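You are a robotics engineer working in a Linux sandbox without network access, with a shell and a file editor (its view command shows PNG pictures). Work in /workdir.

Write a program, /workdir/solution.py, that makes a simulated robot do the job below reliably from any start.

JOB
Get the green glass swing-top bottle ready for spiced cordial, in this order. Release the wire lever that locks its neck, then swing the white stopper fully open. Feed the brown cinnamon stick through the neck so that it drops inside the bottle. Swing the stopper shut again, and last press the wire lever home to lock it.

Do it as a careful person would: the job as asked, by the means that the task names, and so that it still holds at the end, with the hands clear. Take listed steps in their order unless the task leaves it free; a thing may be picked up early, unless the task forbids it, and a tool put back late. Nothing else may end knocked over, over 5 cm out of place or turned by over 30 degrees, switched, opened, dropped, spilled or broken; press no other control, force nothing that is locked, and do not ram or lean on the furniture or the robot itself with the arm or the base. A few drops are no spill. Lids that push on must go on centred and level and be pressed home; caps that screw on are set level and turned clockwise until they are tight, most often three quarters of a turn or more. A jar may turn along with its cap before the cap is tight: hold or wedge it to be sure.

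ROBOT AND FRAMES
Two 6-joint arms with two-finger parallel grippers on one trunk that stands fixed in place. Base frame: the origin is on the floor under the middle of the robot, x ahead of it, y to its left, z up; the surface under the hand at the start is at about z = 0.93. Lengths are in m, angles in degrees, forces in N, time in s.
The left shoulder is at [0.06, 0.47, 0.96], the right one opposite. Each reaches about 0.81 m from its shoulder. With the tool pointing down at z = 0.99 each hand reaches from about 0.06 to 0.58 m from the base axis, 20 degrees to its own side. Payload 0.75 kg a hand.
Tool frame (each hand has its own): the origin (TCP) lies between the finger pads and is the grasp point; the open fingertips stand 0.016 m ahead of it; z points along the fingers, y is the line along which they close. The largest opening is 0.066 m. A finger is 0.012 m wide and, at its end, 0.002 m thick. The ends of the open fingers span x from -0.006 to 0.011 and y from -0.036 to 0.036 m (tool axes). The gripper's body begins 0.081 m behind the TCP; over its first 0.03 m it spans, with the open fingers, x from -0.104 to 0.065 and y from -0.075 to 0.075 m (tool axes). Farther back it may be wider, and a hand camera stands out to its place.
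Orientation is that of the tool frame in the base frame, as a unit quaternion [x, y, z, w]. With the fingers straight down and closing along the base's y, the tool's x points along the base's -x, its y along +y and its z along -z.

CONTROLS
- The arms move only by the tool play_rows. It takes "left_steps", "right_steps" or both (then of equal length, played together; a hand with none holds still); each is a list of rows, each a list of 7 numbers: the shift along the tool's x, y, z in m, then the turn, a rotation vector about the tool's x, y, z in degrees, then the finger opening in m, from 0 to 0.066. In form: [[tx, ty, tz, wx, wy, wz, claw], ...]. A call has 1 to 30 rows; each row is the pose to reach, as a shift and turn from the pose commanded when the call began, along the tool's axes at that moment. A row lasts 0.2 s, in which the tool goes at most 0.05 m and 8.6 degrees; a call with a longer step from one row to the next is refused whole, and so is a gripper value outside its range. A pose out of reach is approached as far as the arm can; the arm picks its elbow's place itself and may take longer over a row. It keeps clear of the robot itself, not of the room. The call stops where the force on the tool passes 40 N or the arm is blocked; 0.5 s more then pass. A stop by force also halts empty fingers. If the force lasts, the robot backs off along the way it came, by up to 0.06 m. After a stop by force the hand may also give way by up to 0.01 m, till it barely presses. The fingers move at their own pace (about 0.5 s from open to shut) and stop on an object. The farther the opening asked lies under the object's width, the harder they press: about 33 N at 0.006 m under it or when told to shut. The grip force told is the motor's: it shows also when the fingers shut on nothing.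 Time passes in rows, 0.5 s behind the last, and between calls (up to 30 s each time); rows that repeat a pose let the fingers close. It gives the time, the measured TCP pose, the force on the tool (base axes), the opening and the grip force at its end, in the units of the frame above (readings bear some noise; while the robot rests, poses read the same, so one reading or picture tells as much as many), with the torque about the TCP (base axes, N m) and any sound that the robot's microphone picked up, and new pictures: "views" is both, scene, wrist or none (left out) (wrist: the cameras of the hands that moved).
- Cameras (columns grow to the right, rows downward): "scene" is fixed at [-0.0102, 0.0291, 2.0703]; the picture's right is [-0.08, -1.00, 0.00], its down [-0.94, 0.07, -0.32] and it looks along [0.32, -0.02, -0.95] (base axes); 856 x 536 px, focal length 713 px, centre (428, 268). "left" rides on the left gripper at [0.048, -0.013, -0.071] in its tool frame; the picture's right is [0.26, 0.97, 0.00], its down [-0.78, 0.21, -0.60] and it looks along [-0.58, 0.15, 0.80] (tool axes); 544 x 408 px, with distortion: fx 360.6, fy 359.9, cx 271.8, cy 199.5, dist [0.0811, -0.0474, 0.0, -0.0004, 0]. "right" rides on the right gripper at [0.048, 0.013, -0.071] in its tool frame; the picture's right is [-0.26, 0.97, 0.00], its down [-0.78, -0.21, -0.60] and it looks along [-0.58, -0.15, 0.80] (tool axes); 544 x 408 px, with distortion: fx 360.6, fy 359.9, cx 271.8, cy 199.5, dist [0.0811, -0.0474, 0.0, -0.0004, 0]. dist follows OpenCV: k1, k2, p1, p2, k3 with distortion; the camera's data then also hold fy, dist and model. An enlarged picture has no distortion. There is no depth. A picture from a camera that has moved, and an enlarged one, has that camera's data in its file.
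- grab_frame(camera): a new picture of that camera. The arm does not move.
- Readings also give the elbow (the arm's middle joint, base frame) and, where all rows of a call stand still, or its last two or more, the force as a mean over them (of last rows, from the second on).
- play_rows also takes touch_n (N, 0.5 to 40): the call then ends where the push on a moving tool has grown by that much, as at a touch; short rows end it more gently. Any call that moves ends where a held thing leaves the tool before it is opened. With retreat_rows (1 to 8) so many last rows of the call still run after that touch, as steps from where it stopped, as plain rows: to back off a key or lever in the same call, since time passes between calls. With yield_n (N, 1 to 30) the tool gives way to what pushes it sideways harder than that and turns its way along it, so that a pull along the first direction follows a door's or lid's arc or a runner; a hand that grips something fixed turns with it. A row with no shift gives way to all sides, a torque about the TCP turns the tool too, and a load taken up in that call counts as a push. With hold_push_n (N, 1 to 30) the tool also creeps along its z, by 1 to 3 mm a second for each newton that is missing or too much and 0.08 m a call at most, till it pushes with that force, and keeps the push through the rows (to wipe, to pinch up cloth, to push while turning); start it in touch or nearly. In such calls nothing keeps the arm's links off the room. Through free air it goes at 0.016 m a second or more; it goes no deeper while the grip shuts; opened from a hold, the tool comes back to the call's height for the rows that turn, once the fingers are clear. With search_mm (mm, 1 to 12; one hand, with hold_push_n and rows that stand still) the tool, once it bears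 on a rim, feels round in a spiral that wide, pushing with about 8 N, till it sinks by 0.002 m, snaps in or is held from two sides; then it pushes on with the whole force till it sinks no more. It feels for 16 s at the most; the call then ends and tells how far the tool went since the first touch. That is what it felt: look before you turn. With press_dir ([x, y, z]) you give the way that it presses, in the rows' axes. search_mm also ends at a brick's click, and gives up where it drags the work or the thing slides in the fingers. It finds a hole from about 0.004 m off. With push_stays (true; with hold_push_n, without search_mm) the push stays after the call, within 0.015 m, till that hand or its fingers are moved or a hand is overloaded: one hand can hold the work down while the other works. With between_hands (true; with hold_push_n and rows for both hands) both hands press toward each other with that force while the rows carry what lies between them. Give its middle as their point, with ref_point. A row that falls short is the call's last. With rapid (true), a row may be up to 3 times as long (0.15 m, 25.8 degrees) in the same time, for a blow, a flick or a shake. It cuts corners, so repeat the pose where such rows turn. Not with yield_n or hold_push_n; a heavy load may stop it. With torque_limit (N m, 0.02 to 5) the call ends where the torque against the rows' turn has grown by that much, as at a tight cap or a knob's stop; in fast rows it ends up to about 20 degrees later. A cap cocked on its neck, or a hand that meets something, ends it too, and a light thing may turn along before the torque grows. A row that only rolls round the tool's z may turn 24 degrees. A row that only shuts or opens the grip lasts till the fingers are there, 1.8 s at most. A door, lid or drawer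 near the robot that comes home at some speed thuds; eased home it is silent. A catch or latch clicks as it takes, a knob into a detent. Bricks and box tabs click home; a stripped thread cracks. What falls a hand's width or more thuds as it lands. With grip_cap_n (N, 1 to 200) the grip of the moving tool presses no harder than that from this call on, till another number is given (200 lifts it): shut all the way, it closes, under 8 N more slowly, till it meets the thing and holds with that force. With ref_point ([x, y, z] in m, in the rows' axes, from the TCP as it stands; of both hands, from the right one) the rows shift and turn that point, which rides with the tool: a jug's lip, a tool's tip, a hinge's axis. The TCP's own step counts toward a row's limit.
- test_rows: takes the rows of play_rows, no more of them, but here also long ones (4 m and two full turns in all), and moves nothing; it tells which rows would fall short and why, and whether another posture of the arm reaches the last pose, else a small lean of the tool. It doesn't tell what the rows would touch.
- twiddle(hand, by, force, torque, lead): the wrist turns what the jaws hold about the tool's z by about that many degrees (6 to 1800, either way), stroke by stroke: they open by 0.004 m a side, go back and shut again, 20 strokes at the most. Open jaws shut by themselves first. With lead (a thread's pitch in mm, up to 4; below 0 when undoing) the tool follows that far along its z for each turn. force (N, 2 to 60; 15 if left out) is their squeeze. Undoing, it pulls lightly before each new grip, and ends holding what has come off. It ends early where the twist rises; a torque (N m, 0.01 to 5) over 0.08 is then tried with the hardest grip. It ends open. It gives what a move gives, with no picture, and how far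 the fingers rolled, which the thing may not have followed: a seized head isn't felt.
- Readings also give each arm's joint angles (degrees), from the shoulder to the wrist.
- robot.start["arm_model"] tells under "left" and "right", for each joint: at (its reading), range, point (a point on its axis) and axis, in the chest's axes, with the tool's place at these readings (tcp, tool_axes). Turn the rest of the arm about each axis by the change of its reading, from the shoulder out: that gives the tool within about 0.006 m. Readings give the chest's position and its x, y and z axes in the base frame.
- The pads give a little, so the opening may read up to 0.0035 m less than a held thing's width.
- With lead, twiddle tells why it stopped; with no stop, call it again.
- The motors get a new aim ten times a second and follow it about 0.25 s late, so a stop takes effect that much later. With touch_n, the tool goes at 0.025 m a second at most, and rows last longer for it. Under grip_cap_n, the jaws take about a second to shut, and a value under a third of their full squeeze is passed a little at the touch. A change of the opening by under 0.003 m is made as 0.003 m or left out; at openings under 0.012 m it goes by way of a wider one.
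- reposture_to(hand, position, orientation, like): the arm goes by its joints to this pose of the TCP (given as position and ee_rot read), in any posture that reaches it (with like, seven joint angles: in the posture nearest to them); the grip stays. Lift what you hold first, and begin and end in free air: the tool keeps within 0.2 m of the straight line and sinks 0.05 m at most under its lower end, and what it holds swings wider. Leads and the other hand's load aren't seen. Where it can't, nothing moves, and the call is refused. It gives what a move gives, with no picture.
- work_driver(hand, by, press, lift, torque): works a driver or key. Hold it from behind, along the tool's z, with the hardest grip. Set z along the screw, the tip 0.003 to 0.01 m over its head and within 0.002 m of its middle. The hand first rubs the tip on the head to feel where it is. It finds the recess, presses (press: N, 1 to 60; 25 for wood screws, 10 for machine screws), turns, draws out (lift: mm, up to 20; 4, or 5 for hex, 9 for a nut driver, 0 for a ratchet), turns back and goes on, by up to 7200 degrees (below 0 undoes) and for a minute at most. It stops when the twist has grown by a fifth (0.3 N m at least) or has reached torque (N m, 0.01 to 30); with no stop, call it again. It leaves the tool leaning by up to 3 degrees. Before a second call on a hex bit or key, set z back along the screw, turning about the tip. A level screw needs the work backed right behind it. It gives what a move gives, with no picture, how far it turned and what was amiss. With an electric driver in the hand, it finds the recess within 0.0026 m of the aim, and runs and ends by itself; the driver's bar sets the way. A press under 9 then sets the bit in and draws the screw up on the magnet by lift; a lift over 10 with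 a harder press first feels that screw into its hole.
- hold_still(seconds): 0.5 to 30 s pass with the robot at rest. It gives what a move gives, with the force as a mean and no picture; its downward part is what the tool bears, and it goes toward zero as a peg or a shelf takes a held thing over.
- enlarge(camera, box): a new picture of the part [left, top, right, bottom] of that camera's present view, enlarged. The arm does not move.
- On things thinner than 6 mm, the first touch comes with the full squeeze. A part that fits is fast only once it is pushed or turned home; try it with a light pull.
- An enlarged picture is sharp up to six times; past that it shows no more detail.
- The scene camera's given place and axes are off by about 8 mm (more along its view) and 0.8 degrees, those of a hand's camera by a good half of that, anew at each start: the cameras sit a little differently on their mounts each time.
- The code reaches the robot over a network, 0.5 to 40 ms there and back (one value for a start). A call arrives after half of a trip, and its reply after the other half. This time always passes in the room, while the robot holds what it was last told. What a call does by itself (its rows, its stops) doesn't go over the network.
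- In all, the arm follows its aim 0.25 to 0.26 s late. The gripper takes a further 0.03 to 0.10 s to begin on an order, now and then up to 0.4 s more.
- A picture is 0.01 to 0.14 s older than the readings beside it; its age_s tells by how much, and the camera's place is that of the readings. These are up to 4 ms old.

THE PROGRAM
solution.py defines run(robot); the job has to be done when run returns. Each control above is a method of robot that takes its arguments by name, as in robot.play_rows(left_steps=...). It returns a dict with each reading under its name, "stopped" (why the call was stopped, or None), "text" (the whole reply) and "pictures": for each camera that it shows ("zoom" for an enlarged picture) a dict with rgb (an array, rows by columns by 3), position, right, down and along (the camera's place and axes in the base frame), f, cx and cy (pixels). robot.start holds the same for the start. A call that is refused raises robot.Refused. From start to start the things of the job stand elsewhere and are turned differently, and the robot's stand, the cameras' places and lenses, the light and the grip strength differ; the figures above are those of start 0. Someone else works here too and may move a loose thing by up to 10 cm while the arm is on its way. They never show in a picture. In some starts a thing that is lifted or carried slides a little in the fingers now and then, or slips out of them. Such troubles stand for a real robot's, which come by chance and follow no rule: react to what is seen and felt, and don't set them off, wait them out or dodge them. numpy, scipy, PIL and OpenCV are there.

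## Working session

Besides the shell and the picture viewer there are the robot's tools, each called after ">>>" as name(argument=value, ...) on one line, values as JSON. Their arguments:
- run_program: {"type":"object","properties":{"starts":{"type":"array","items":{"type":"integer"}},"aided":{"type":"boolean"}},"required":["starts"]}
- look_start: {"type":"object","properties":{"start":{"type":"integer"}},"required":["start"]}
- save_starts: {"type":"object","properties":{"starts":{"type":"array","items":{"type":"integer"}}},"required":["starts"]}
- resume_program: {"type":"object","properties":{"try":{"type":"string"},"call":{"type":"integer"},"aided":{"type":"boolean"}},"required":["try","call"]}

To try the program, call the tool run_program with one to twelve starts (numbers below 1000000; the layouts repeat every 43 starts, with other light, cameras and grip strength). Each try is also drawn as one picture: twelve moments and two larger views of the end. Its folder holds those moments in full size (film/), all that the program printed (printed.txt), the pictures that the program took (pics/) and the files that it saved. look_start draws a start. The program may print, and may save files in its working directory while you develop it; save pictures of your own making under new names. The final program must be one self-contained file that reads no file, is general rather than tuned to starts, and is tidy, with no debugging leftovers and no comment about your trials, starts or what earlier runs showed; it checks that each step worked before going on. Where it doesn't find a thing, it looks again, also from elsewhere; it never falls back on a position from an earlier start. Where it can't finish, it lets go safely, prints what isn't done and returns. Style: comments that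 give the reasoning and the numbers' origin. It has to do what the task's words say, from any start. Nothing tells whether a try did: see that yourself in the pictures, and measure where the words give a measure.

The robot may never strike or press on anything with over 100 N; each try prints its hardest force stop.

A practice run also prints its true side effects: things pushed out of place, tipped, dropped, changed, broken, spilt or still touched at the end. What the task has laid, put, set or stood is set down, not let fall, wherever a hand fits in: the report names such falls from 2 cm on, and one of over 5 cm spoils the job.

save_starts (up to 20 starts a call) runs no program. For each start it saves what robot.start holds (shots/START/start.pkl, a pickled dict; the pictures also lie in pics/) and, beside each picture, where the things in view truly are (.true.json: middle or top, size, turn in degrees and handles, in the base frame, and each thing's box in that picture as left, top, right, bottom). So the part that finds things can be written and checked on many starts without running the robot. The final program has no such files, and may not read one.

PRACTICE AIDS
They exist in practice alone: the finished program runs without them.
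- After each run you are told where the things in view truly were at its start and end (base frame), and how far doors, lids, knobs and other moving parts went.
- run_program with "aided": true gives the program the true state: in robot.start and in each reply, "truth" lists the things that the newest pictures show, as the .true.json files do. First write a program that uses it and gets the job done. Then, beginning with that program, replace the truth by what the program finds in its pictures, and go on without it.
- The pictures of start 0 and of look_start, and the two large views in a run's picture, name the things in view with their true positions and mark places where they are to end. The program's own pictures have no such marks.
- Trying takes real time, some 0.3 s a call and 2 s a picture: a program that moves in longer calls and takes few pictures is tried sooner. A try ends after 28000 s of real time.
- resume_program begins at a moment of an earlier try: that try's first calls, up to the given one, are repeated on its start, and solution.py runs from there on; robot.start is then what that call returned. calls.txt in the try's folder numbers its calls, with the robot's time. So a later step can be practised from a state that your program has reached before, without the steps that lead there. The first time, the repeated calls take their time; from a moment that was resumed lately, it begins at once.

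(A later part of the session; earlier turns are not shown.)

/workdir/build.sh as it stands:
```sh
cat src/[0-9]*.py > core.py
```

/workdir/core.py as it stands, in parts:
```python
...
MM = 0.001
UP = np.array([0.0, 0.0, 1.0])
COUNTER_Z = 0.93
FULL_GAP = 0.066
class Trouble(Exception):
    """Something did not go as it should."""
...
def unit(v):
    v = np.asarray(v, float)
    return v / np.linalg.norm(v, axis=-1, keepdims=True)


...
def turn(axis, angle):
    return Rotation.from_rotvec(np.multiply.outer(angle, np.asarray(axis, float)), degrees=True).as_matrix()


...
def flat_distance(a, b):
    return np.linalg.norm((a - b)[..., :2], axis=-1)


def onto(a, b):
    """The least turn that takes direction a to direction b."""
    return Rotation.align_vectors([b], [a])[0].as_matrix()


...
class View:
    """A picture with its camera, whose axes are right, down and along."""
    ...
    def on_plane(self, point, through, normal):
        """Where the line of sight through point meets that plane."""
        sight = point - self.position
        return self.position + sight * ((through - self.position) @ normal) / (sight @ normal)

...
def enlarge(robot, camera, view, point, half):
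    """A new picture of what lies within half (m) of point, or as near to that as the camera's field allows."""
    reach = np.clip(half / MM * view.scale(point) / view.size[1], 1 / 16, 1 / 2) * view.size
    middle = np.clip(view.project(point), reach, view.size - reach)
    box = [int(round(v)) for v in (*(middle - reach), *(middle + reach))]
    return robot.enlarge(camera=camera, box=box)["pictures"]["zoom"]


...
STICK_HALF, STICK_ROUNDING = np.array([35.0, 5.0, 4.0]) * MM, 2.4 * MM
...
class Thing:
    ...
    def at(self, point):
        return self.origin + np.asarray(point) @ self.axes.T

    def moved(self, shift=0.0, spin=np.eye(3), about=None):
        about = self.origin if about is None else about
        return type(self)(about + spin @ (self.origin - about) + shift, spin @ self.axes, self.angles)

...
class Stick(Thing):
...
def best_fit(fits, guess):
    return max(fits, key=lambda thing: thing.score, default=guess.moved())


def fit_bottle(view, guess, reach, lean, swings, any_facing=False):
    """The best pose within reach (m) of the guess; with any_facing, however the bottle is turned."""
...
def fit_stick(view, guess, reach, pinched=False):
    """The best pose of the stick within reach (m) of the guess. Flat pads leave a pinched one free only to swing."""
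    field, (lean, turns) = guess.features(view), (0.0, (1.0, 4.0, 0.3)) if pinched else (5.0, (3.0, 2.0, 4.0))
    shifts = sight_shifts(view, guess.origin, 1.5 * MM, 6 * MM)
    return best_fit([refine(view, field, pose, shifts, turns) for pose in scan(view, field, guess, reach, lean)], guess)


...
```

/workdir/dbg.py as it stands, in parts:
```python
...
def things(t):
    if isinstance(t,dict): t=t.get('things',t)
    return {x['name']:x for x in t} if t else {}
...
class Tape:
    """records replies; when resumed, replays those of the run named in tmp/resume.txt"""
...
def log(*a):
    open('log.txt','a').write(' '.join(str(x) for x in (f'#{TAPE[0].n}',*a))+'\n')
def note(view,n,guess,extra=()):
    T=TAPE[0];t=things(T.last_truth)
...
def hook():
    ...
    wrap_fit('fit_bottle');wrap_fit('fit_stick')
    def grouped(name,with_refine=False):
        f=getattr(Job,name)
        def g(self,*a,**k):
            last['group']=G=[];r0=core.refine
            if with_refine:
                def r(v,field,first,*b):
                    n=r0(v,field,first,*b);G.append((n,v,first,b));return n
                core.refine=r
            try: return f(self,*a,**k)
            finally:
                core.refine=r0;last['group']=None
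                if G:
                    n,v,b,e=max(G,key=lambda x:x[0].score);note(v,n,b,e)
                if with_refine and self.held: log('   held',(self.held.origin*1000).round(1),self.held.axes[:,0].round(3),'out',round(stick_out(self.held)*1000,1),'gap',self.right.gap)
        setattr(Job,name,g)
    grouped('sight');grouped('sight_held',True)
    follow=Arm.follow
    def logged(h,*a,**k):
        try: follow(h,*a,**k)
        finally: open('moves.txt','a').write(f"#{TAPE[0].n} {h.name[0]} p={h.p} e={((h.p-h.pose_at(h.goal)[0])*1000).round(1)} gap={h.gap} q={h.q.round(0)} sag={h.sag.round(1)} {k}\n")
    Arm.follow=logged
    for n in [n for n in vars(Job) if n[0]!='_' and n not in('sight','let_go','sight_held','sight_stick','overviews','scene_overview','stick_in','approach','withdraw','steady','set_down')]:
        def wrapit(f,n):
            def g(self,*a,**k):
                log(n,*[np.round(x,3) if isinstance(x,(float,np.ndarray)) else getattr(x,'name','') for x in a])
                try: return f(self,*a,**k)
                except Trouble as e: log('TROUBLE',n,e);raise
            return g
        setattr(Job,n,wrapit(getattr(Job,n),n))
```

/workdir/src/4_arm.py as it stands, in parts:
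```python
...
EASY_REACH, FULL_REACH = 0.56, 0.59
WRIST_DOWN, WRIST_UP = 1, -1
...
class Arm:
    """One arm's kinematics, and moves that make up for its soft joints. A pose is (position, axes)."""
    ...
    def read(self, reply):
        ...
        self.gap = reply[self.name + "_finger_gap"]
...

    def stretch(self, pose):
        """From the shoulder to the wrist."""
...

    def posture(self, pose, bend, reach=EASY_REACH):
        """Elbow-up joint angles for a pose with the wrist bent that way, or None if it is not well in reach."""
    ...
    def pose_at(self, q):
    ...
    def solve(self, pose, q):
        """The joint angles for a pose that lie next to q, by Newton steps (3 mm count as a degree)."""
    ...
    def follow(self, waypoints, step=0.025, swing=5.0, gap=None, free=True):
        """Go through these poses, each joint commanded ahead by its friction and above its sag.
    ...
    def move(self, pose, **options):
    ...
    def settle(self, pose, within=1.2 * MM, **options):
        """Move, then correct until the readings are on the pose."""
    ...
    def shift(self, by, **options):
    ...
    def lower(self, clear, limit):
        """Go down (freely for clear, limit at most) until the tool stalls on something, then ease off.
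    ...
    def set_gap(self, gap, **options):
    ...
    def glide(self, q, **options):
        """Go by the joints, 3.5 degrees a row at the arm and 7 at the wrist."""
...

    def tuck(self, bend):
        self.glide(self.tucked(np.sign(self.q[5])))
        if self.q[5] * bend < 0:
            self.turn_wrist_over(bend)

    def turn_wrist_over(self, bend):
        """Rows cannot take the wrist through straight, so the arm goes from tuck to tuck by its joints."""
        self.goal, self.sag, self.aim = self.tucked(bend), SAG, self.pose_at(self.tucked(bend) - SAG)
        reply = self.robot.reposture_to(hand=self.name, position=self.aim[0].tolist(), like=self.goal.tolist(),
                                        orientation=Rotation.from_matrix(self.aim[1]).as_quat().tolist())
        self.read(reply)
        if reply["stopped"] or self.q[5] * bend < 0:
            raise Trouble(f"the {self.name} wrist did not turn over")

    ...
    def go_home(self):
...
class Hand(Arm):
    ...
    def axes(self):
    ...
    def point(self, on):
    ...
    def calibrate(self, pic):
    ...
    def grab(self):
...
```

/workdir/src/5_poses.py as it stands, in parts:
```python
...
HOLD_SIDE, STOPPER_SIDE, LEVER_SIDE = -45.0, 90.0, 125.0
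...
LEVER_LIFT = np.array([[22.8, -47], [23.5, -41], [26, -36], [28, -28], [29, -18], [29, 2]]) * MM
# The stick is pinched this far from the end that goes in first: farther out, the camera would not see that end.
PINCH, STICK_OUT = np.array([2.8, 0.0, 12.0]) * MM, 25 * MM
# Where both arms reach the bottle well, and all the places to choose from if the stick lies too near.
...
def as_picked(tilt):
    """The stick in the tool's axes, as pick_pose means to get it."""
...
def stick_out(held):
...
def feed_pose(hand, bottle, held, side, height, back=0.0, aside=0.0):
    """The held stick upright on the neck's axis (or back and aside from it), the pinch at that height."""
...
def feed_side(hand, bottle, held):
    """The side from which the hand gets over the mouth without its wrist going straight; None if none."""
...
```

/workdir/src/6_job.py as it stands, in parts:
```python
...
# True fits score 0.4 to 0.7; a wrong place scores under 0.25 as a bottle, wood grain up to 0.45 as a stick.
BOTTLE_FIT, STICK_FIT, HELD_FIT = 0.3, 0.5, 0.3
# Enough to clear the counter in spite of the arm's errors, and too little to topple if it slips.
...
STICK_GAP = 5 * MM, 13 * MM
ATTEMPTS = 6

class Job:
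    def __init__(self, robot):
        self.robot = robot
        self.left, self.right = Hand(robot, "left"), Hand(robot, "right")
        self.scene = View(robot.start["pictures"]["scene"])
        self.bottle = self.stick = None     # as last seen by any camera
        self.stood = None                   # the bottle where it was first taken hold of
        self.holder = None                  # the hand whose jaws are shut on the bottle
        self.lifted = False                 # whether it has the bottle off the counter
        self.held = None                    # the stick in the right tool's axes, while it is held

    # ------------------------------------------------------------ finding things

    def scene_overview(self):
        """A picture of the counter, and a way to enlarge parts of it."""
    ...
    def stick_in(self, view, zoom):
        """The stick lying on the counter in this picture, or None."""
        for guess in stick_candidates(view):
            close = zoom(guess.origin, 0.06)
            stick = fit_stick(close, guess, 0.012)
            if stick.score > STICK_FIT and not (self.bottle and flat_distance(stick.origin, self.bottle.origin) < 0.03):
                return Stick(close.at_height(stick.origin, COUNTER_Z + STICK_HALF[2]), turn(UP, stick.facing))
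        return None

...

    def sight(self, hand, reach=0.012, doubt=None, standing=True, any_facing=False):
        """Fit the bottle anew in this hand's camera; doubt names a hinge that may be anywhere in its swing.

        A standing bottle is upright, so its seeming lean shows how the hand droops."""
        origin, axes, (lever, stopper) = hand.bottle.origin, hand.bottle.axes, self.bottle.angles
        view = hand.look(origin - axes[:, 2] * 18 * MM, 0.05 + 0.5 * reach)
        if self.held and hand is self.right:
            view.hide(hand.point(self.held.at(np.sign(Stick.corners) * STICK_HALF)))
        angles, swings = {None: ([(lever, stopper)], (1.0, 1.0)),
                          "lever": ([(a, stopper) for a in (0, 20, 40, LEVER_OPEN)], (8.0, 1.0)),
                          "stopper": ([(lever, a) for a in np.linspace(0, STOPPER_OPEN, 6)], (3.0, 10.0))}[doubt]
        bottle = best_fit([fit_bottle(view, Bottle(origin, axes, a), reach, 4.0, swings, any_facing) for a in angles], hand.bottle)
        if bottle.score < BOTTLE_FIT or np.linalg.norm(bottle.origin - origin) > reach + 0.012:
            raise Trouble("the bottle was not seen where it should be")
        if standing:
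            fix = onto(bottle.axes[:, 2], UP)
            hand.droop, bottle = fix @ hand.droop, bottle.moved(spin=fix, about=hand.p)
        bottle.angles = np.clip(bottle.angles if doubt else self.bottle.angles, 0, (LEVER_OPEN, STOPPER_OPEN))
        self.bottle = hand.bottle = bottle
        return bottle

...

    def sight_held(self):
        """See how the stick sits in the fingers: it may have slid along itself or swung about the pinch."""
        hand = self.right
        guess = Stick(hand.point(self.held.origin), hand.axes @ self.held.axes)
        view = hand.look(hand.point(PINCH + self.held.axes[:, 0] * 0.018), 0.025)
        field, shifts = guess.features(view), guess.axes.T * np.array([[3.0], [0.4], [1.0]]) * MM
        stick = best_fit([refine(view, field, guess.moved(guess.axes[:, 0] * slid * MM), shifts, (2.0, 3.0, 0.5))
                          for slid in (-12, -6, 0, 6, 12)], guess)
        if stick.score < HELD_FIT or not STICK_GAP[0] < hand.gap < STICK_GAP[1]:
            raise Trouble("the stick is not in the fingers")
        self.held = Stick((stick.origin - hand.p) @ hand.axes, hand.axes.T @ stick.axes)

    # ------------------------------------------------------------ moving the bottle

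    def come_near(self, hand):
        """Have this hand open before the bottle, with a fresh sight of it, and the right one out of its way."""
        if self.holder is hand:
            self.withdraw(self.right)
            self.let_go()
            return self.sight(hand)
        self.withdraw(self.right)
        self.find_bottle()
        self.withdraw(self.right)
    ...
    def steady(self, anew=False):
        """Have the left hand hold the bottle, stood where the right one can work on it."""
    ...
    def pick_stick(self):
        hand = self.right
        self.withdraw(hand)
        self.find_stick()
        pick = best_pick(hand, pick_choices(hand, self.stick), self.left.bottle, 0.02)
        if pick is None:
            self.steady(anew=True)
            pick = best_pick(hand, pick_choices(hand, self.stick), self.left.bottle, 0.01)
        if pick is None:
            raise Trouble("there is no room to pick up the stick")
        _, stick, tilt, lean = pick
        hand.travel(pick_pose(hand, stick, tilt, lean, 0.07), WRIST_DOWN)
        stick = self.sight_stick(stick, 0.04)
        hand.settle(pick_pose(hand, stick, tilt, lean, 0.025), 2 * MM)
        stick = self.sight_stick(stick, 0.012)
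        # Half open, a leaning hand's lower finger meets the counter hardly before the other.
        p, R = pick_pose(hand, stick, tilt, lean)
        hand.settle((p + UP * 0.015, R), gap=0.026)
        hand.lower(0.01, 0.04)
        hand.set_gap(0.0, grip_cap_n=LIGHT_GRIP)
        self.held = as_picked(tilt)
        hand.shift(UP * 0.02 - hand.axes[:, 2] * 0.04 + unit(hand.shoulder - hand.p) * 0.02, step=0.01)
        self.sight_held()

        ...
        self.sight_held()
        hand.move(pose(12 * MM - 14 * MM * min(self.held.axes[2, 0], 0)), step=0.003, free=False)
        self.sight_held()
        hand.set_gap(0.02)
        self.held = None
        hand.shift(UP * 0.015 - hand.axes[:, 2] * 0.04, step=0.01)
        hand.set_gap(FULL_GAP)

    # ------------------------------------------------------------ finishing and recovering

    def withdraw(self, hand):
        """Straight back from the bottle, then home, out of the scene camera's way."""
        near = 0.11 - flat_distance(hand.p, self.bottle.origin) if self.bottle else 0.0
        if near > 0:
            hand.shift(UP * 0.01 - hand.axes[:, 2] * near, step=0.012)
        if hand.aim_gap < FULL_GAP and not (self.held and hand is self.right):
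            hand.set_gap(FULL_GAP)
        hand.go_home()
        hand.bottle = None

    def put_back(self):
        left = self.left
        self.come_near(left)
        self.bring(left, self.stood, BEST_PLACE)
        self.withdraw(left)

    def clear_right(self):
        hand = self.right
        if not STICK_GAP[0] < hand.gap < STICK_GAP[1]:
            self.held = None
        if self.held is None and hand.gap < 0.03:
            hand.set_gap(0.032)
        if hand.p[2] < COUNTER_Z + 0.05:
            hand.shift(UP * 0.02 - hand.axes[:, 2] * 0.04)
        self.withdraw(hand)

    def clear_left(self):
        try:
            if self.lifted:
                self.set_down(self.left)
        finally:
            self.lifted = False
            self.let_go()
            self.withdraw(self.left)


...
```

```bash
cd /workdir; python - <<'E'
s=open('src/6_job.py').read()
s=s.replace("BOTTLE_FIT, STICK_FIT, HELD_FIT = 0.3, 0.5, 0.3","BOTTLE_FIT, STICK_FIT, HELD_FIT = 0.3, 0.5, 0.42")
s=s.replace("return Stick(close.at_height(stick.origin, COUNTER_Z + STICK_HALF[2]), turn(UP, stick.facing))","return Stick(close.on_plane(stick.origin, guess.origin, UP), turn(UP, stick.facing))")
s=s.replace("doubt=None, standing=True, any_facing=False","doubt=None, any_facing=False")
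s=s.replace("""        if standing:
            fix = onto(bottle.axes[:, 2], UP)
            hand.droop, bottle = fix @ hand.droop, bottle.moved(spin=fix, about=hand.p)
""","""        fix = onto(bottle.axes[:, 2], UP)
        hand.droop, bottle = fix @ hand.droop, bottle.moved(spin=fix, about=hand.p)
""").replace("A standing bottle is upright, so","The bottle is upright, so")
s=s.replace("""        self.held = None                    # the stick in the right tool's axes, while it is held
""","""        self.held = None                    # the stick in the right tool's axes, while it is held
        self.picked = None                  # the right arm's joint angles as it took the stick
""")
old=s[s.index('    def sight_held(self):'):s.index('    # ------------------------------------------------------------ moving the bottle')]
new='''    def sight_held(self):
        """See how the stick sits in the fingers: it may have slid along itself or swung about the pinch.

        The hand's camera cannot tell how far ahead its end is; the scene camera sees just that. The
        bottle, which shows in both, ties the two together. Gives the leading end's place from the mouth."""
        hand = self.right
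        pinch, across, mouth = hand.point(PINCH), hand.axes[:, 1], hand.bottle.origin
        view = View(enlarge(self.robot, "scene", self.scene, (pinch + mouth) / 2, 0.07))
        bottle = fit_bottle(view, hand.bottle, 0.05, 1.5, (1.0, 1.0))
        if bottle.score < BOTTLE_FIT:
            raise Trouble("the bottle's mouth was not seen from above")
        view.position = view.position + mouth - bottle.origin
        guess = Stick(hand.point(self.held.origin), hand.axes @ self.held.axes)
        stick = best_fit([fit_stick(view, guess.moved(spin=turn(across, swing), about=pinch), 0.014, pinched=True)
                          for swing in range(-48, 49, 8)], guess)
        if stick.score < HELD_FIT or not STICK_GAP[0] < hand.gap < STICK_GAP[1]:
            raise Trouble("the stick is not in the fingers")
        stick.origin = view.on_plane(stick.origin, pinch, across)
        self.held = Stick((stick.origin - hand.p) @ hand.axes, hand.axes.T @ stick.axes)
        return stick.at([STICK_HALF[0], 0, 0]) - mouth

'''
s=s.replace(old,new)
old=s[s.index("        self.held = as_picked(tilt)\n"):s.index('    # ------------------------------------------------------------ finishing and recovering')]
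new='''        self.held, self.picked = as_picked(tilt), hand.q
        hand.move(self.over_stick(), step=0.01)
        if not STICK_GAP[0] < hand.gap < STICK_GAP[1]:
            raise Trouble("the fingers did not get the stick")

    def over_stick(self):
        """Clear of the counter where the stick was picked, and drawn in a little, as the arm may be at full stretch."""
        p, R = self.right.pose_at(self.picked)
        return p + UP * 0.02 - R[:, 2] * 0.04 + unit(self.right.shoulder - p) * 0.02, R

    def lay_stick(self):
        """Take the stick back to where it lay."""
        hand = self.right
        if flat_distance(hand.p, self.bottle.origin) < 0.06:
            hand.shift(UP * 0.03, step=0.006)
        self.back_off(hand, 0.16)
        hand.glide(hand.solve(self.over_stick(), self.picked))
        p, R = hand.pose_at(self.picked)
        hand.settle((p + UP * 0.025, R), 3 * MM)
        hand.lower(0.0, 0.05)

    def feed_stick(self):
        self.steady()
        if self.held is None:
            self.pick_stick()
        hand = self.right
        hand.bottle = self.left.bottle
        side = feed_side(hand, hand.bottle, self.held) or LEVER_SIDE - 20

        def pose(height, back=0.0, aside=0.0):
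            return feed_pose(hand, hand.bottle, self.held, side, height, back, aside)

        # The hand turns level well away from the bottle, and all the way over the counter.
        q = hand.posture(pose(0.035, 0.16), WRIST_DOWN, FULL_REACH)
        if q is None:
            raise Trouble("the stick cannot be brought upright to the mouth")
        hand.glide(q)
        # Beside the neck, the camera sees it all between the stick and the edge of its picture.
        for back, reach in ((0.08, 0.04), (0.045, 0.012)):
            hand.settle(pose(0.0, back, 0.014), 2 * MM)
            self.sight(hand, reach)
            self.sight_held()
        # The fingers, thicker farther back, stay 2 mm off the lip; more is needed if they point upward.
        lowest = 10 * MM - 14 * MM * min(self.held.axes[2, 0], 0)
        if stick_out(self.held) < lowest + FED_DEPTH + 2 * MM:
            raise Trouble("too little of the stick stands out of the fingers")
        hand.follow([pose(stick_out(self.held) + 14 * MM, back) for back in (0.045, 0.0)], step=0.012)
        for _ in range(12):
            height = (hand.point(PINCH) - hand.bottle.origin)[2]
            if height < MOUTH_IN_VIEW:
                self.sight(hand, 0.008)
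            end, out = self.sight_held(), stick_out(self.held)
            # The bore leaves the stick 4.5 mm a side: above it, aim better than that; within it, allow for error.
            centred = flat_distance(end, 0) < (3 if end[2] > -4 * MM else 6) * MM
            if centred and end[2] < -FED_DEPTH:
                break
            hand.move(pose(max(out + end[2] - 0.012, out - 2 * FED_DEPTH, lowest) if centred else out + 7 * MM), step=0.004)
        else:
            raise Trouble("the stick did not go into the mouth")
        hand.sounds.clear()
        hand.set_gap(0.02)
        self.held = None
        hand.shift(UP * 0.015 - hand.axes[:, 2] * 0.04, step=0.01)
        landed = "thud" in " ".join(hand.sounds)
        self.withdraw(hand)
        astray = self.stick_in(*self.scene_overview())
        if not landed or astray and flat_distance(astray.origin, self.bottle.origin) > 0.06:
            raise Trouble("the stick did not drop into the bottle")

'''
s=s.replace(old,new)
old=s[s.index("    def withdraw(self, hand):"):s.index('    def put_back')]
new='''    def back_off(self, hand, distance):
        """Straight back from the bottle, if the hand is nearer to it than that."""
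        short = distance - flat_distance(hand.p, self.bottle.origin) if self.bottle else 0.0
        if short > 0:
            hand.shift(UP * 0.01 - hand.axes[:, 2] * short, step=0.012)

    def withdraw(self, hand):
        """Home, out of the scene camera's way."""
        self.back_off(hand, 0.11)
        if hand.aim_gap < FULL_GAP and not (self.held and hand is self.right):
            hand.set_gap(FULL_GAP)
        hand.go_home()
        hand.bottle = None

'''
s=s.replace(old,new)
old=s[s.index("    def clear_right(self):"):s.index('    def clear_left')]
new='''    def clear_right(self):
        hand = self.right
        if self.held and STICK_GAP[0] < hand.gap < STICK_GAP[1]:
            self.lay_stick()
        self.held = None
        if hand.gap < 0.03:
            hand.set_gap(0.032)
        if hand.p[2] < COUNTER_Z + 0.05:
            hand.shift(UP * 0.02 - hand.axes[:, 2] * 0.04)
        self.withdraw(hand)

'''
s=s.replace(old,new)
s=s.replace("ATTEMPTS = 6","""# The stick is let go once it is this far into the mouth; the hand's camera loses the mouth this far above it.
FED_DEPTH, MOUTH_IN_VIEW = 8 * MM, 38 * MM
ATTEMPTS = 6""")
open('src/6_job.py','w').write(s)
s=open('src/5_poses.py').read()
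s=s.replace("""# The stick is pinched this far from the end that goes in first: farther out, the camera would not see that end.
PINCH, STICK_OUT = np.array([2.8, 0.0, 12.0]) * MM, 25 * MM""","""# The stick is pinched this far from the end that goes in first, so that the camera sees the mouth as it enters.
PINCH, STICK_OUT = np.array([2.8, 0.0, 13.0]) * MM, 28 * MM""")
open('src/5_poses.py','w').write(s)
s=open('src/4_arm.py').read()
s=s.replace("""    def turn_wrist_over(self, bend):
        super()""","""    def tuck(self, bend):
        super().tuck(bend)
        if not self.calibrated and self.gap > FULL_GAP - MM:
            self.calibrate(self.grab())

    def turn_wrist_over(self, bend):
        super()""")
open('src/4_arm.py','w').write(s)
s=open('dbg.py').read()
old=s[s.index("    def grouped("):s.index("    follow=Arm.follow")]
new='''    def grouped(name):
        f=getattr(Job,name)
        def g(self,*a,**k):
            last['group']=G=[];r=None
            try:
                r=f(self,*a,**k);return r
            finally:
                last['group']=None
                for kind in (Bottle,Stick):
                    H=[x for x in G if type(x[0]) is kind]
                    if H and not (name=='sight_held' and kind is Bottle and len(G)>1):
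                        n,v,b,e=max(H,key=lambda x:x[0].score);note(v,n,b,e)
                if name=='sight_held' and r is not None:
                    T=things(TAPE[0].last_truth);rel=((np.array(T['cinnamon stick']['centre'])-T['apple bottle']['centre']-UP*0.104)*1000).round() if 'cinnamon stick' in T and 'apple bottle' in T else ''
                    log('   held',(self.held.origin*1000).round(1),self.held.axes[:,0].round(2),'out',round(stick_out(self.held)*1000,1),'end',(r*1000).round(1),'mid',((self.right.point(self.held.origin)-self.right.bottle.origin)*1000).round(),rel,'b=%.2f'%G[0][0].score)
        setattr(Job,name,g)
    grouped('sight');grouped('sight_held')
'''
s=s.replace(old,new).replace("'steady','set_down')","'steady','set_down','over_stick','back_off')")
open('dbg.py','w').write(s)
E
sh build.sh
cat > solution.py <<'E'
import sys
sys.path.insert(0,'/workdir')
from dbg import *
def run(robot):
    robot=Tape(robot);hook()
    core.run(robot)
E
```

```text
(no output)
```

>>> run_program(starts=[1,7,17,23], aided=true)

```text
start 1: the program ran to its end; ended at 621 s after 425 calls; force stops 0; side effects: swing bottle was pushed out of place; picture: runs/020_start1/film.png
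truly, at the start (base frame, m): apple bottle wire lever middle [0.455, -0.012, 1.107], turned to -0.0 degrees (shut 0.0, open 60.0); apple bottle stopper middle [0.456, 0.005, 1.142], turned to -0.0 degrees (shut 0.0, open 130.0); cinnamon stick middle [0.587, -0.15, 0.934], turned -18.0 degrees; apple bottle middle [0.456, 0.004, 1.032], turned -4.0 degrees; pistachio middle [0.603, 0.409, 0.942], turned -100.0 degrees; pistachio middle [0.603, 0.385, 0.942], turned -120.0 degrees; dip bowl middle [0.605, 0.595, 0.96], turned 0.0 degrees; pistachio middle [0.617, 0.427, 0.942], turned 174.0 degrees; pistachio middle [0.613, 0.397, 0.941], turned -86.0 degrees; pistachio middle [0.624, 0.416, 0.941], turned -148.0 degrees; pistachio middle [0.619, 0.374, 0.942], turned -68.0 degrees; grey bowl middle [0.635, 0.397, 0.962], turned 0.0 degrees; pistachio middle [0.635, 0.431, 0.943], turned 116.0 degrees; pistachio middle [0.626, 0.384, 0.941], turned -33.0 degrees; pistachio middle [0.636, 0.397, 0.941], turned 92.0 degrees; grounds cup middle [0.636, -0.55, 0.967], turned -90.0 degrees
truly, at the end (base frame, m): apple bottle wire lever middle [0.424, 0.009, 1.127], turned to 58.2 degrees (shut 0.0, open 60.0); apple bottle stopper middle [0.377, 0.036, 1.142], turned to 130.0 degrees (shut 0.0, open 130.0); cinnamon stick middle [0.605, -0.144, 0.934], turned -17.0 degrees; apple bottle middle [0.406, 0.019, 1.032], turned 60.0 degrees; pistachio middle [0.603, 0.409, 0.942], turned -100.0 degrees; pistachio middle [0.603, 0.385, 0.942], turned -120.0 degrees; pistachio middle [0.617, 0.427, 0.942], turned 174.0 degrees; dip bowl middle [0.605, 0.595, 0.96], turned 0.0 degrees; grey bowl middle [0.635, 0.397, 0.962], turned 0.0 degrees; pistachio middle [0.635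, 0.431, 0.943], turned 116.0 degrees; pistachio middle [0.636, 0.397, 0.941], turned 92.0 degrees; pistachio middle [0.647, 0.43, 0.942], turned 145.0 degrees; round table mat middle [0.625, 0.585, 0.931], turned 0.0 degrees; pistachio middle [0.634, 0.369, 0.942], turned 30.0 degrees; grounds cup middle [0.636, -0.55, 0.967], turned -90.0 degrees; coffee mill middle [0.66, -0.55, 1.011], turned -90.0 degrees
truly, parts that move: apple bottle wire lever turns from 0 (shut) to 60 (open) degrees: -0 at the start, -0 to 60 on the way, 58.2 at the end; apple bottle stopper turns from 0 (shut) to 130 (open) degrees: -0 at the start, -0 to 130 on the way, 130 at the end; drawer unit top drawer slides from 0 (shut) to 400 (open) mm: 0 at the start, 0 to 0 on the way, 0 at the end; coffee mill crank turns from 0 (shut) to 360 (open) degrees: -0 at the start, -0 to -0 on the way, -0 at the end
Could not drop the cinnamon stick into the bottle: the bottle was not seen where it should be.
Could not drop the cinnamon stick into the bottle: the bottle was not seen where it should be.
Could not drop the cinnamon stick into the bottle: the bottle was not seen where it should be.
Could not drop the cinnamon stick into the bottle: the bottle was not seen where it should be.
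Could not drop the cinnamon stick into the bottle: the bottle was not seen where it should be.
Could not drop the cinnamon stick into the bottle: the bottle was not seen where it should be.
Not done: drop the cinnamon stick into the bottle; swing the stopper shut; press the wire lever home; put the bottle back.

start 7: the program ran to its end; ended at 195 s after 120 calls; force stops 0; side effects: none; picture: runs/020_start7/film.png
truly, at the start (base frame, m): apple bottle wire lever middle [0.448, 0.021, 1.107], turned to -0.0 degrees (shut 0.0, open 60.0); apple bottle stopper middle [0.447, 0.038, 1.142], turned to -0.0 degrees (shut 0.0, open 130.0); cinnamon stick middle [0.619, -0.159, 0.934], turned -56.0 degrees; apple bottle middle [0.447, 0.037, 1.032], turned 5.0 degrees; pistachio middle [0.603, 0.485, 0.942], turned -120.0 degrees; pistachio middle [0.603, 0.509, 0.942], turned -100.0 degrees; pistachio middle [0.613, 0.497, 0.941], turned -86.0 degrees; pistachio middle [0.619, 0.474, 0.942], turned -68.0 degrees; pistachio middle [0.617, 0.527, 0.942], turned 174.0 degrees; pistachio middle [0.626, 0.484, 0.941], turned -33.0 degrees; grey bowl middle [0.635, 0.497, 0.962], turned 0.0 degrees; pistachio middle [0.624, 0.516, 0.941], turned -148.0 degrees; pistachio middle [0.634, 0.469, 0.942], turned 30.0 degrees; pistachio middle [0.636, 0.497, 0.941], turned 92.0 degrees; pistachio middle [0.635, 0.531, 0.943], turned 116.0 degrees; grounds cup middle [0.636, -0.45, 0.967], turned -90.0 degrees
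truly, at the end (base frame, m): apple bottle wire lever middle [0.447, 0.032, 1.128], turned to 59.6 degrees (shut 0.0, open 60.0); apple bottle stopper middle [0.4, 0.056, 1.142], turned to 130.0 degrees (shut 0.0, open 130.0); cinnamon stick middle [0.692, -0.182, 0.934], turned -55.0 degrees; apple bottle middle [0.43, 0.041, 1.032], turned 63.0 degrees; pistachio middle [0.603, 0.485, 0.942], turned -120.0 degrees; pistachio middle [0.603, 0.509, 0.942], turned -100.0 degrees; pistachio middle [0.613, 0.497, 0.941], turned -86.0 degrees; pistachio middle [0.619, 0.474, 0.942], turned -68.0 degrees; pistachio middle [0.617, 0.527, 0.942], turned 174.0 degrees; pistachio middle [0.626, 0.484, 0.941], turned -33.0 degrees; grey bowl middle [0.635, 0.497, 0.962], turned 0.0 degrees; pistachio middle [0.624, 0.516, 0.941], turned -148.0 degrees; pistachio middle [0.634, 0.469, 0.942], turned 30.0 degrees; pistachio middle [0.636, 0.497, 0.941], turned 92.0 degrees; pistachio middle [0.635, 0.531, 0.943], turned 116.0 degrees; grounds cup middle [0.636, -0.45, 0.967], turned -90.0 degrees
truly, parts that move: apple bottle wire lever turns from 0 (shut) to 60 (open) degrees: -0 at the start, -0 to 60 on the way, 59.6 at the end; apple bottle stopper turns from 0 (shut) to 130 (open) degrees: -0 at the start, -0 to 130 on the way, 130 at the end; mug wall cupboard flap turns from 0 (shut) to 85 (open) degrees: 0 at the start, 0 to 0 on the way, 0 at the end; baking cabinet top drawer slides from 0 (shut) to 400 (open) mm: 0 at the start, 0 to 0 on the way, 0 at the end; drawer unit top drawer slides from 0 (shut) to 400 (open) mm: 0 at the start, 0 to 0 on the way, 0 at the end; coffee mill crank turns from 0 (shut) to 360 (open) degrees: -0 at the start, -0 to -0 on the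 way, -0 at the end
Could not release the wire lever: the left arm was stopped: stopped in row 5 (left hand): the held thing left the tool; the commanded pose is now the measured one.
Could not drop the cinnamon stick into the bottle: the stick was not seen where it should be.
Could not drop the cinnamon stick into the bottle: the stick lies where the right hand cannot get at it.
Could not drop the cinnamon stick into the bottle: the stick lies where the right hand cannot get at it.
Could not drop the cinnamon stick into the bottle: the stick lies where the right hand cannot get at it.
Could not drop the cinnamon stick into the bottle: the stick lies where the right hand cannot get at it.
Could not drop the cinnamon stick into the bottle: the stick lies where the right hand cannot get at it.
Not done: drop the cinnamon stick into the bottle; swing the stopper shut; press the wire lever home; put the bottle back.

start 17: the program ran to its end; ended at 483 s after 283 calls; force stops 0; side effects: swing bottle was pushed out of place; picture: runs/020_start17/film.png
truly, at the start (base frame, m): apple bottle stopper middle [0.624, 0.127, 1.142], turned to -0.0 degrees (shut 0.0, open 130.0); cinnamon stick middle [0.476, -0.239, 0.934], turned -39.0 degrees; apple bottle middle [0.625, 0.127, 1.032], turned 108.0 degrees; pistachio middle [0.653, 0.485, 0.942], turned -120.0 degrees; pistachio middle [0.653, 0.509, 0.942], turned -100.0 degrees; pistachio middle [0.663, 0.497, 0.941], turned -86.0 degrees; pistachio middle [0.669, 0.474, 0.942], turned -68.0 degrees; pistachio middle [0.667, 0.527, 0.942], turned 174.0 degrees; pistachio middle [0.676, 0.484, 0.941], turned -33.0 degrees; pistachio middle [0.674, 0.516, 0.941], turned -148.0 degrees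; grey bowl middle [0.685, 0.497, 0.962], turned 0.0 degrees; pistachio middle [0.684, 0.469, 0.942], turned 30.0 degrees; pistachio middle [0.686, 0.497, 0.941], turned 92.0 degrees; pistachio middle [0.685, 0.531, 0.943], turned 116.0 degrees; grounds cup middle [0.686, -0.45, 0.967], turned -90.0 degrees; pistachio middle [0.694, 0.483, 0.942], turned 19.0 degrees
truly, at the end (base frame, m): apple bottle wire lever middle [0.45, 0.036, 1.126], turned to 55.2 degrees (shut 0.0, open 60.0); apple bottle stopper middle [0.4, 0.055, 1.142], turned to 130.0 degrees (shut 0.0, open 130.0); cinnamon stick middle [0.433, 0.056, 0.968], turned 2.0 degrees; apple bottle middle [0.431, 0.043, 1.032], turned 69.0 degrees; pistachio middle [0.653, 0.485, 0.942], turned -120.0 degrees; pistachio middle [0.653, 0.509, 0.942], turned -100.0 degrees; pistachio middle [0.663, 0.497, 0.941], turned -86.0 degrees; pistachio middle [0.669, 0.474, 0.942], turned -68.0 degrees; pistachio middle [0.667, 0.527, 0.942], turned 174.0 degrees; pistachio middle [0.676, 0.484, 0.941], turned -33.0 degrees; pistachio middle [0.674, 0.516, 0.941], turned -148.0 degrees; grey bowl middle [0.685, 0.497, 0.962], turned 0.0 degrees; pistachio middle [0.684, 0.469, 0.942], turned 30.0 degrees; pistachio middle [0.686, 0.497, 0.941], turned 92.0 degrees; pistachio middle [0.685, 0.531, 0.943], turned 116.0 degrees; grounds cup middle [0.686, -0.45, 0.967], turned -90.0 degrees
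truly, parts that move: apple bottle stopper turns from 0 (shut) to 130 (open) degrees: -0 at the start, -0 to 130 on the way, 130 at the end; apple bottle wire lever turns from 0 (shut) to 60 (open) degrees: -0 at the start, -0 to 60 on the way, 55.2 at the end; drawer unit top drawer slides from 0 (shut) to 400 (open) mm: 0 at the start, 0 to 0 on the way, 0 at the end; baking cabinet top drawer slides from 0 (shut) to 400 (open) mm: 0 at the start, 0 to 0 on the way, 0 at the end; coffee mill crank turns from 0 (shut) to 360 (open) degrees: -0 at the start, -0 to -0 on the way, -0 at the end
Could not swing the stopper shut: the bottle was not seen where it should be.
Could not swing the stopper shut: the bottle was not seen where it should be.
Could not swing the stopper shut: the bottle was not seen where it should be.
Could not swing the stopper shut: the bottle was not seen where it should be.
Could not swing the stopper shut: the bottle was not seen where it should be.
Could not swing the stopper shut: the bottle was not seen where it should be.
Not done: swing the stopper shut; press the wire lever home; put the bottle back.

start 23: the program ran to its end; ended at 531 s after 397 calls; force stops 0; side effects: swing bottle was pushed out of place; picture: runs/020_start23/film.png
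truly, at the start (base frame, m): apple bottle wire lever middle [0.388, 0.018, 1.107], turned to -0.0 degrees (shut 0.0, open 60.0); apple bottle stopper middle [0.371, 0.021, 1.142], turned to -0.0 degrees (shut 0.0, open 130.0); cinnamon stick middle [0.459, -0.055, 0.934], turned 146.0 degrees; apple bottle middle [0.372, 0.021, 1.032], turned 80.0 degrees; coffee mill crank middle [0.66, -0.506, 1.119], turned to -0.0 degrees (shut 0.0, open 360.0); pistachio middle [0.613, 0.497, 0.941], turned -86.0 degrees; pistachio middle [0.619, 0.474, 0.942], turned -68.0 degrees; pistachio middle [0.617, 0.527, 0.942], turned 174.0 degrees; pistachio middle [0.626, 0.484, 0.941], turned -33.0 degrees; grey bowl middle [0.635, 0.497, 0.962], turned 0.0 degrees; pistachio middle [0.624, 0.516, 0.941], turned -148.0 degrees; pistachio middle [0.634, 0.469, 0.942], turned 30.0 degrees; pistachio middle [0.636, 0.497, 0.941], turned 92.0 degrees; grounds cup middle [0.636, -0.45, 0.967], turned -90.0 degrees; coffee mill middle [0.66, -0.45, 1.011], turned -90.0 degrees; pistachio middle [0.635, 0.531, 0.943], turned 116.0 degrees
truly, at the end (base frame, m): apple bottle wire lever middle [0.402, 0.089, 1.126], turned to 55.4 degrees (shut 0.0, open 60.0); apple bottle stopper middle [0.355, 0.116, 1.142], turned to 130.0 degrees (shut 0.0, open 130.0); cinnamon stick middle [0.462, -0.054, 0.934], turned 145.0 degrees; apple bottle middle [0.384, 0.099, 1.032], turned 61.0 degrees; coffee mill crank middle [0.66, -0.506, 1.119], turned to -0.0 degrees (shut 0.0, open 360.0); pistachio middle [0.603, 0.509, 0.942], turned -100.0 degrees; pistachio middle [0.613, 0.497, 0.941], turned -86.0 degrees; pistachio middle [0.619, 0.474, 0.942], turned -68.0 degrees; pistachio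 middle [0.617, 0.527, 0.942], turned 174.0 degrees; pistachio middle [0.626, 0.484, 0.941], turned -33.0 degrees; grey bowl middle [0.635, 0.497, 0.962], turned 0.0 degrees; pistachio middle [0.624, 0.516, 0.941], turned -148.0 degrees; grounds cup middle [0.636, -0.45, 0.967], turned -90.0 degrees; coffee mill middle [0.66, -0.45, 1.011], turned -90.0 degrees; pistachio middle [0.634, 0.469, 0.942], turned 30.0 degrees; pistachio middle [0.636, 0.497, 0.941], turned 92.0 degrees
truly, parts that move: apple bottle wire lever turns from 0 (shut) to 60 (open) degrees: -0 at the start, -0 to 56.3 on the way, 55.4 at the end; apple bottle stopper turns from 0 (shut) to 130 (open) degrees: -0 at the start, -0 to 130 on the way, 130 at the end; coffee mill crank turns from 0 (shut) to 360 (open) degrees: -0 at the start, -0 to -0 on the way, -0 at the end; mug wall cupboard flap turns from 0 (shut) to 85 (open) degrees: 0 at the start, 0 to 0 on the way, 0 at the end; baking cabinet top drawer slides from 0 (shut) to 400 (open) mm: 0 at the start, 0 to 0 on the way, 0 at the end; drawer unit top drawer slides from 0 (shut) to 400 (open) mm: 0 at the start, 0 to 0 on the way, 0 at the end
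Could not drop the cinnamon stick into the bottle: the bottle was not seen where it should be.
Could not drop the cinnamon stick into the bottle: the bottle was not seen where it should be.
Could not drop the cinnamon stick into the bottle: the bottle was not found.
Could not drop the cinnamon stick into the bottle: the bottle was not found.
Could not drop the cinnamon stick into the bottle: the bottle was not found.
Could not drop the cinnamon stick into the bottle: the bottle was not found.
Not done: drop the cinnamon stick into the bottle; swing the stopper shut; press the wire lever home; put the bottle back.
```

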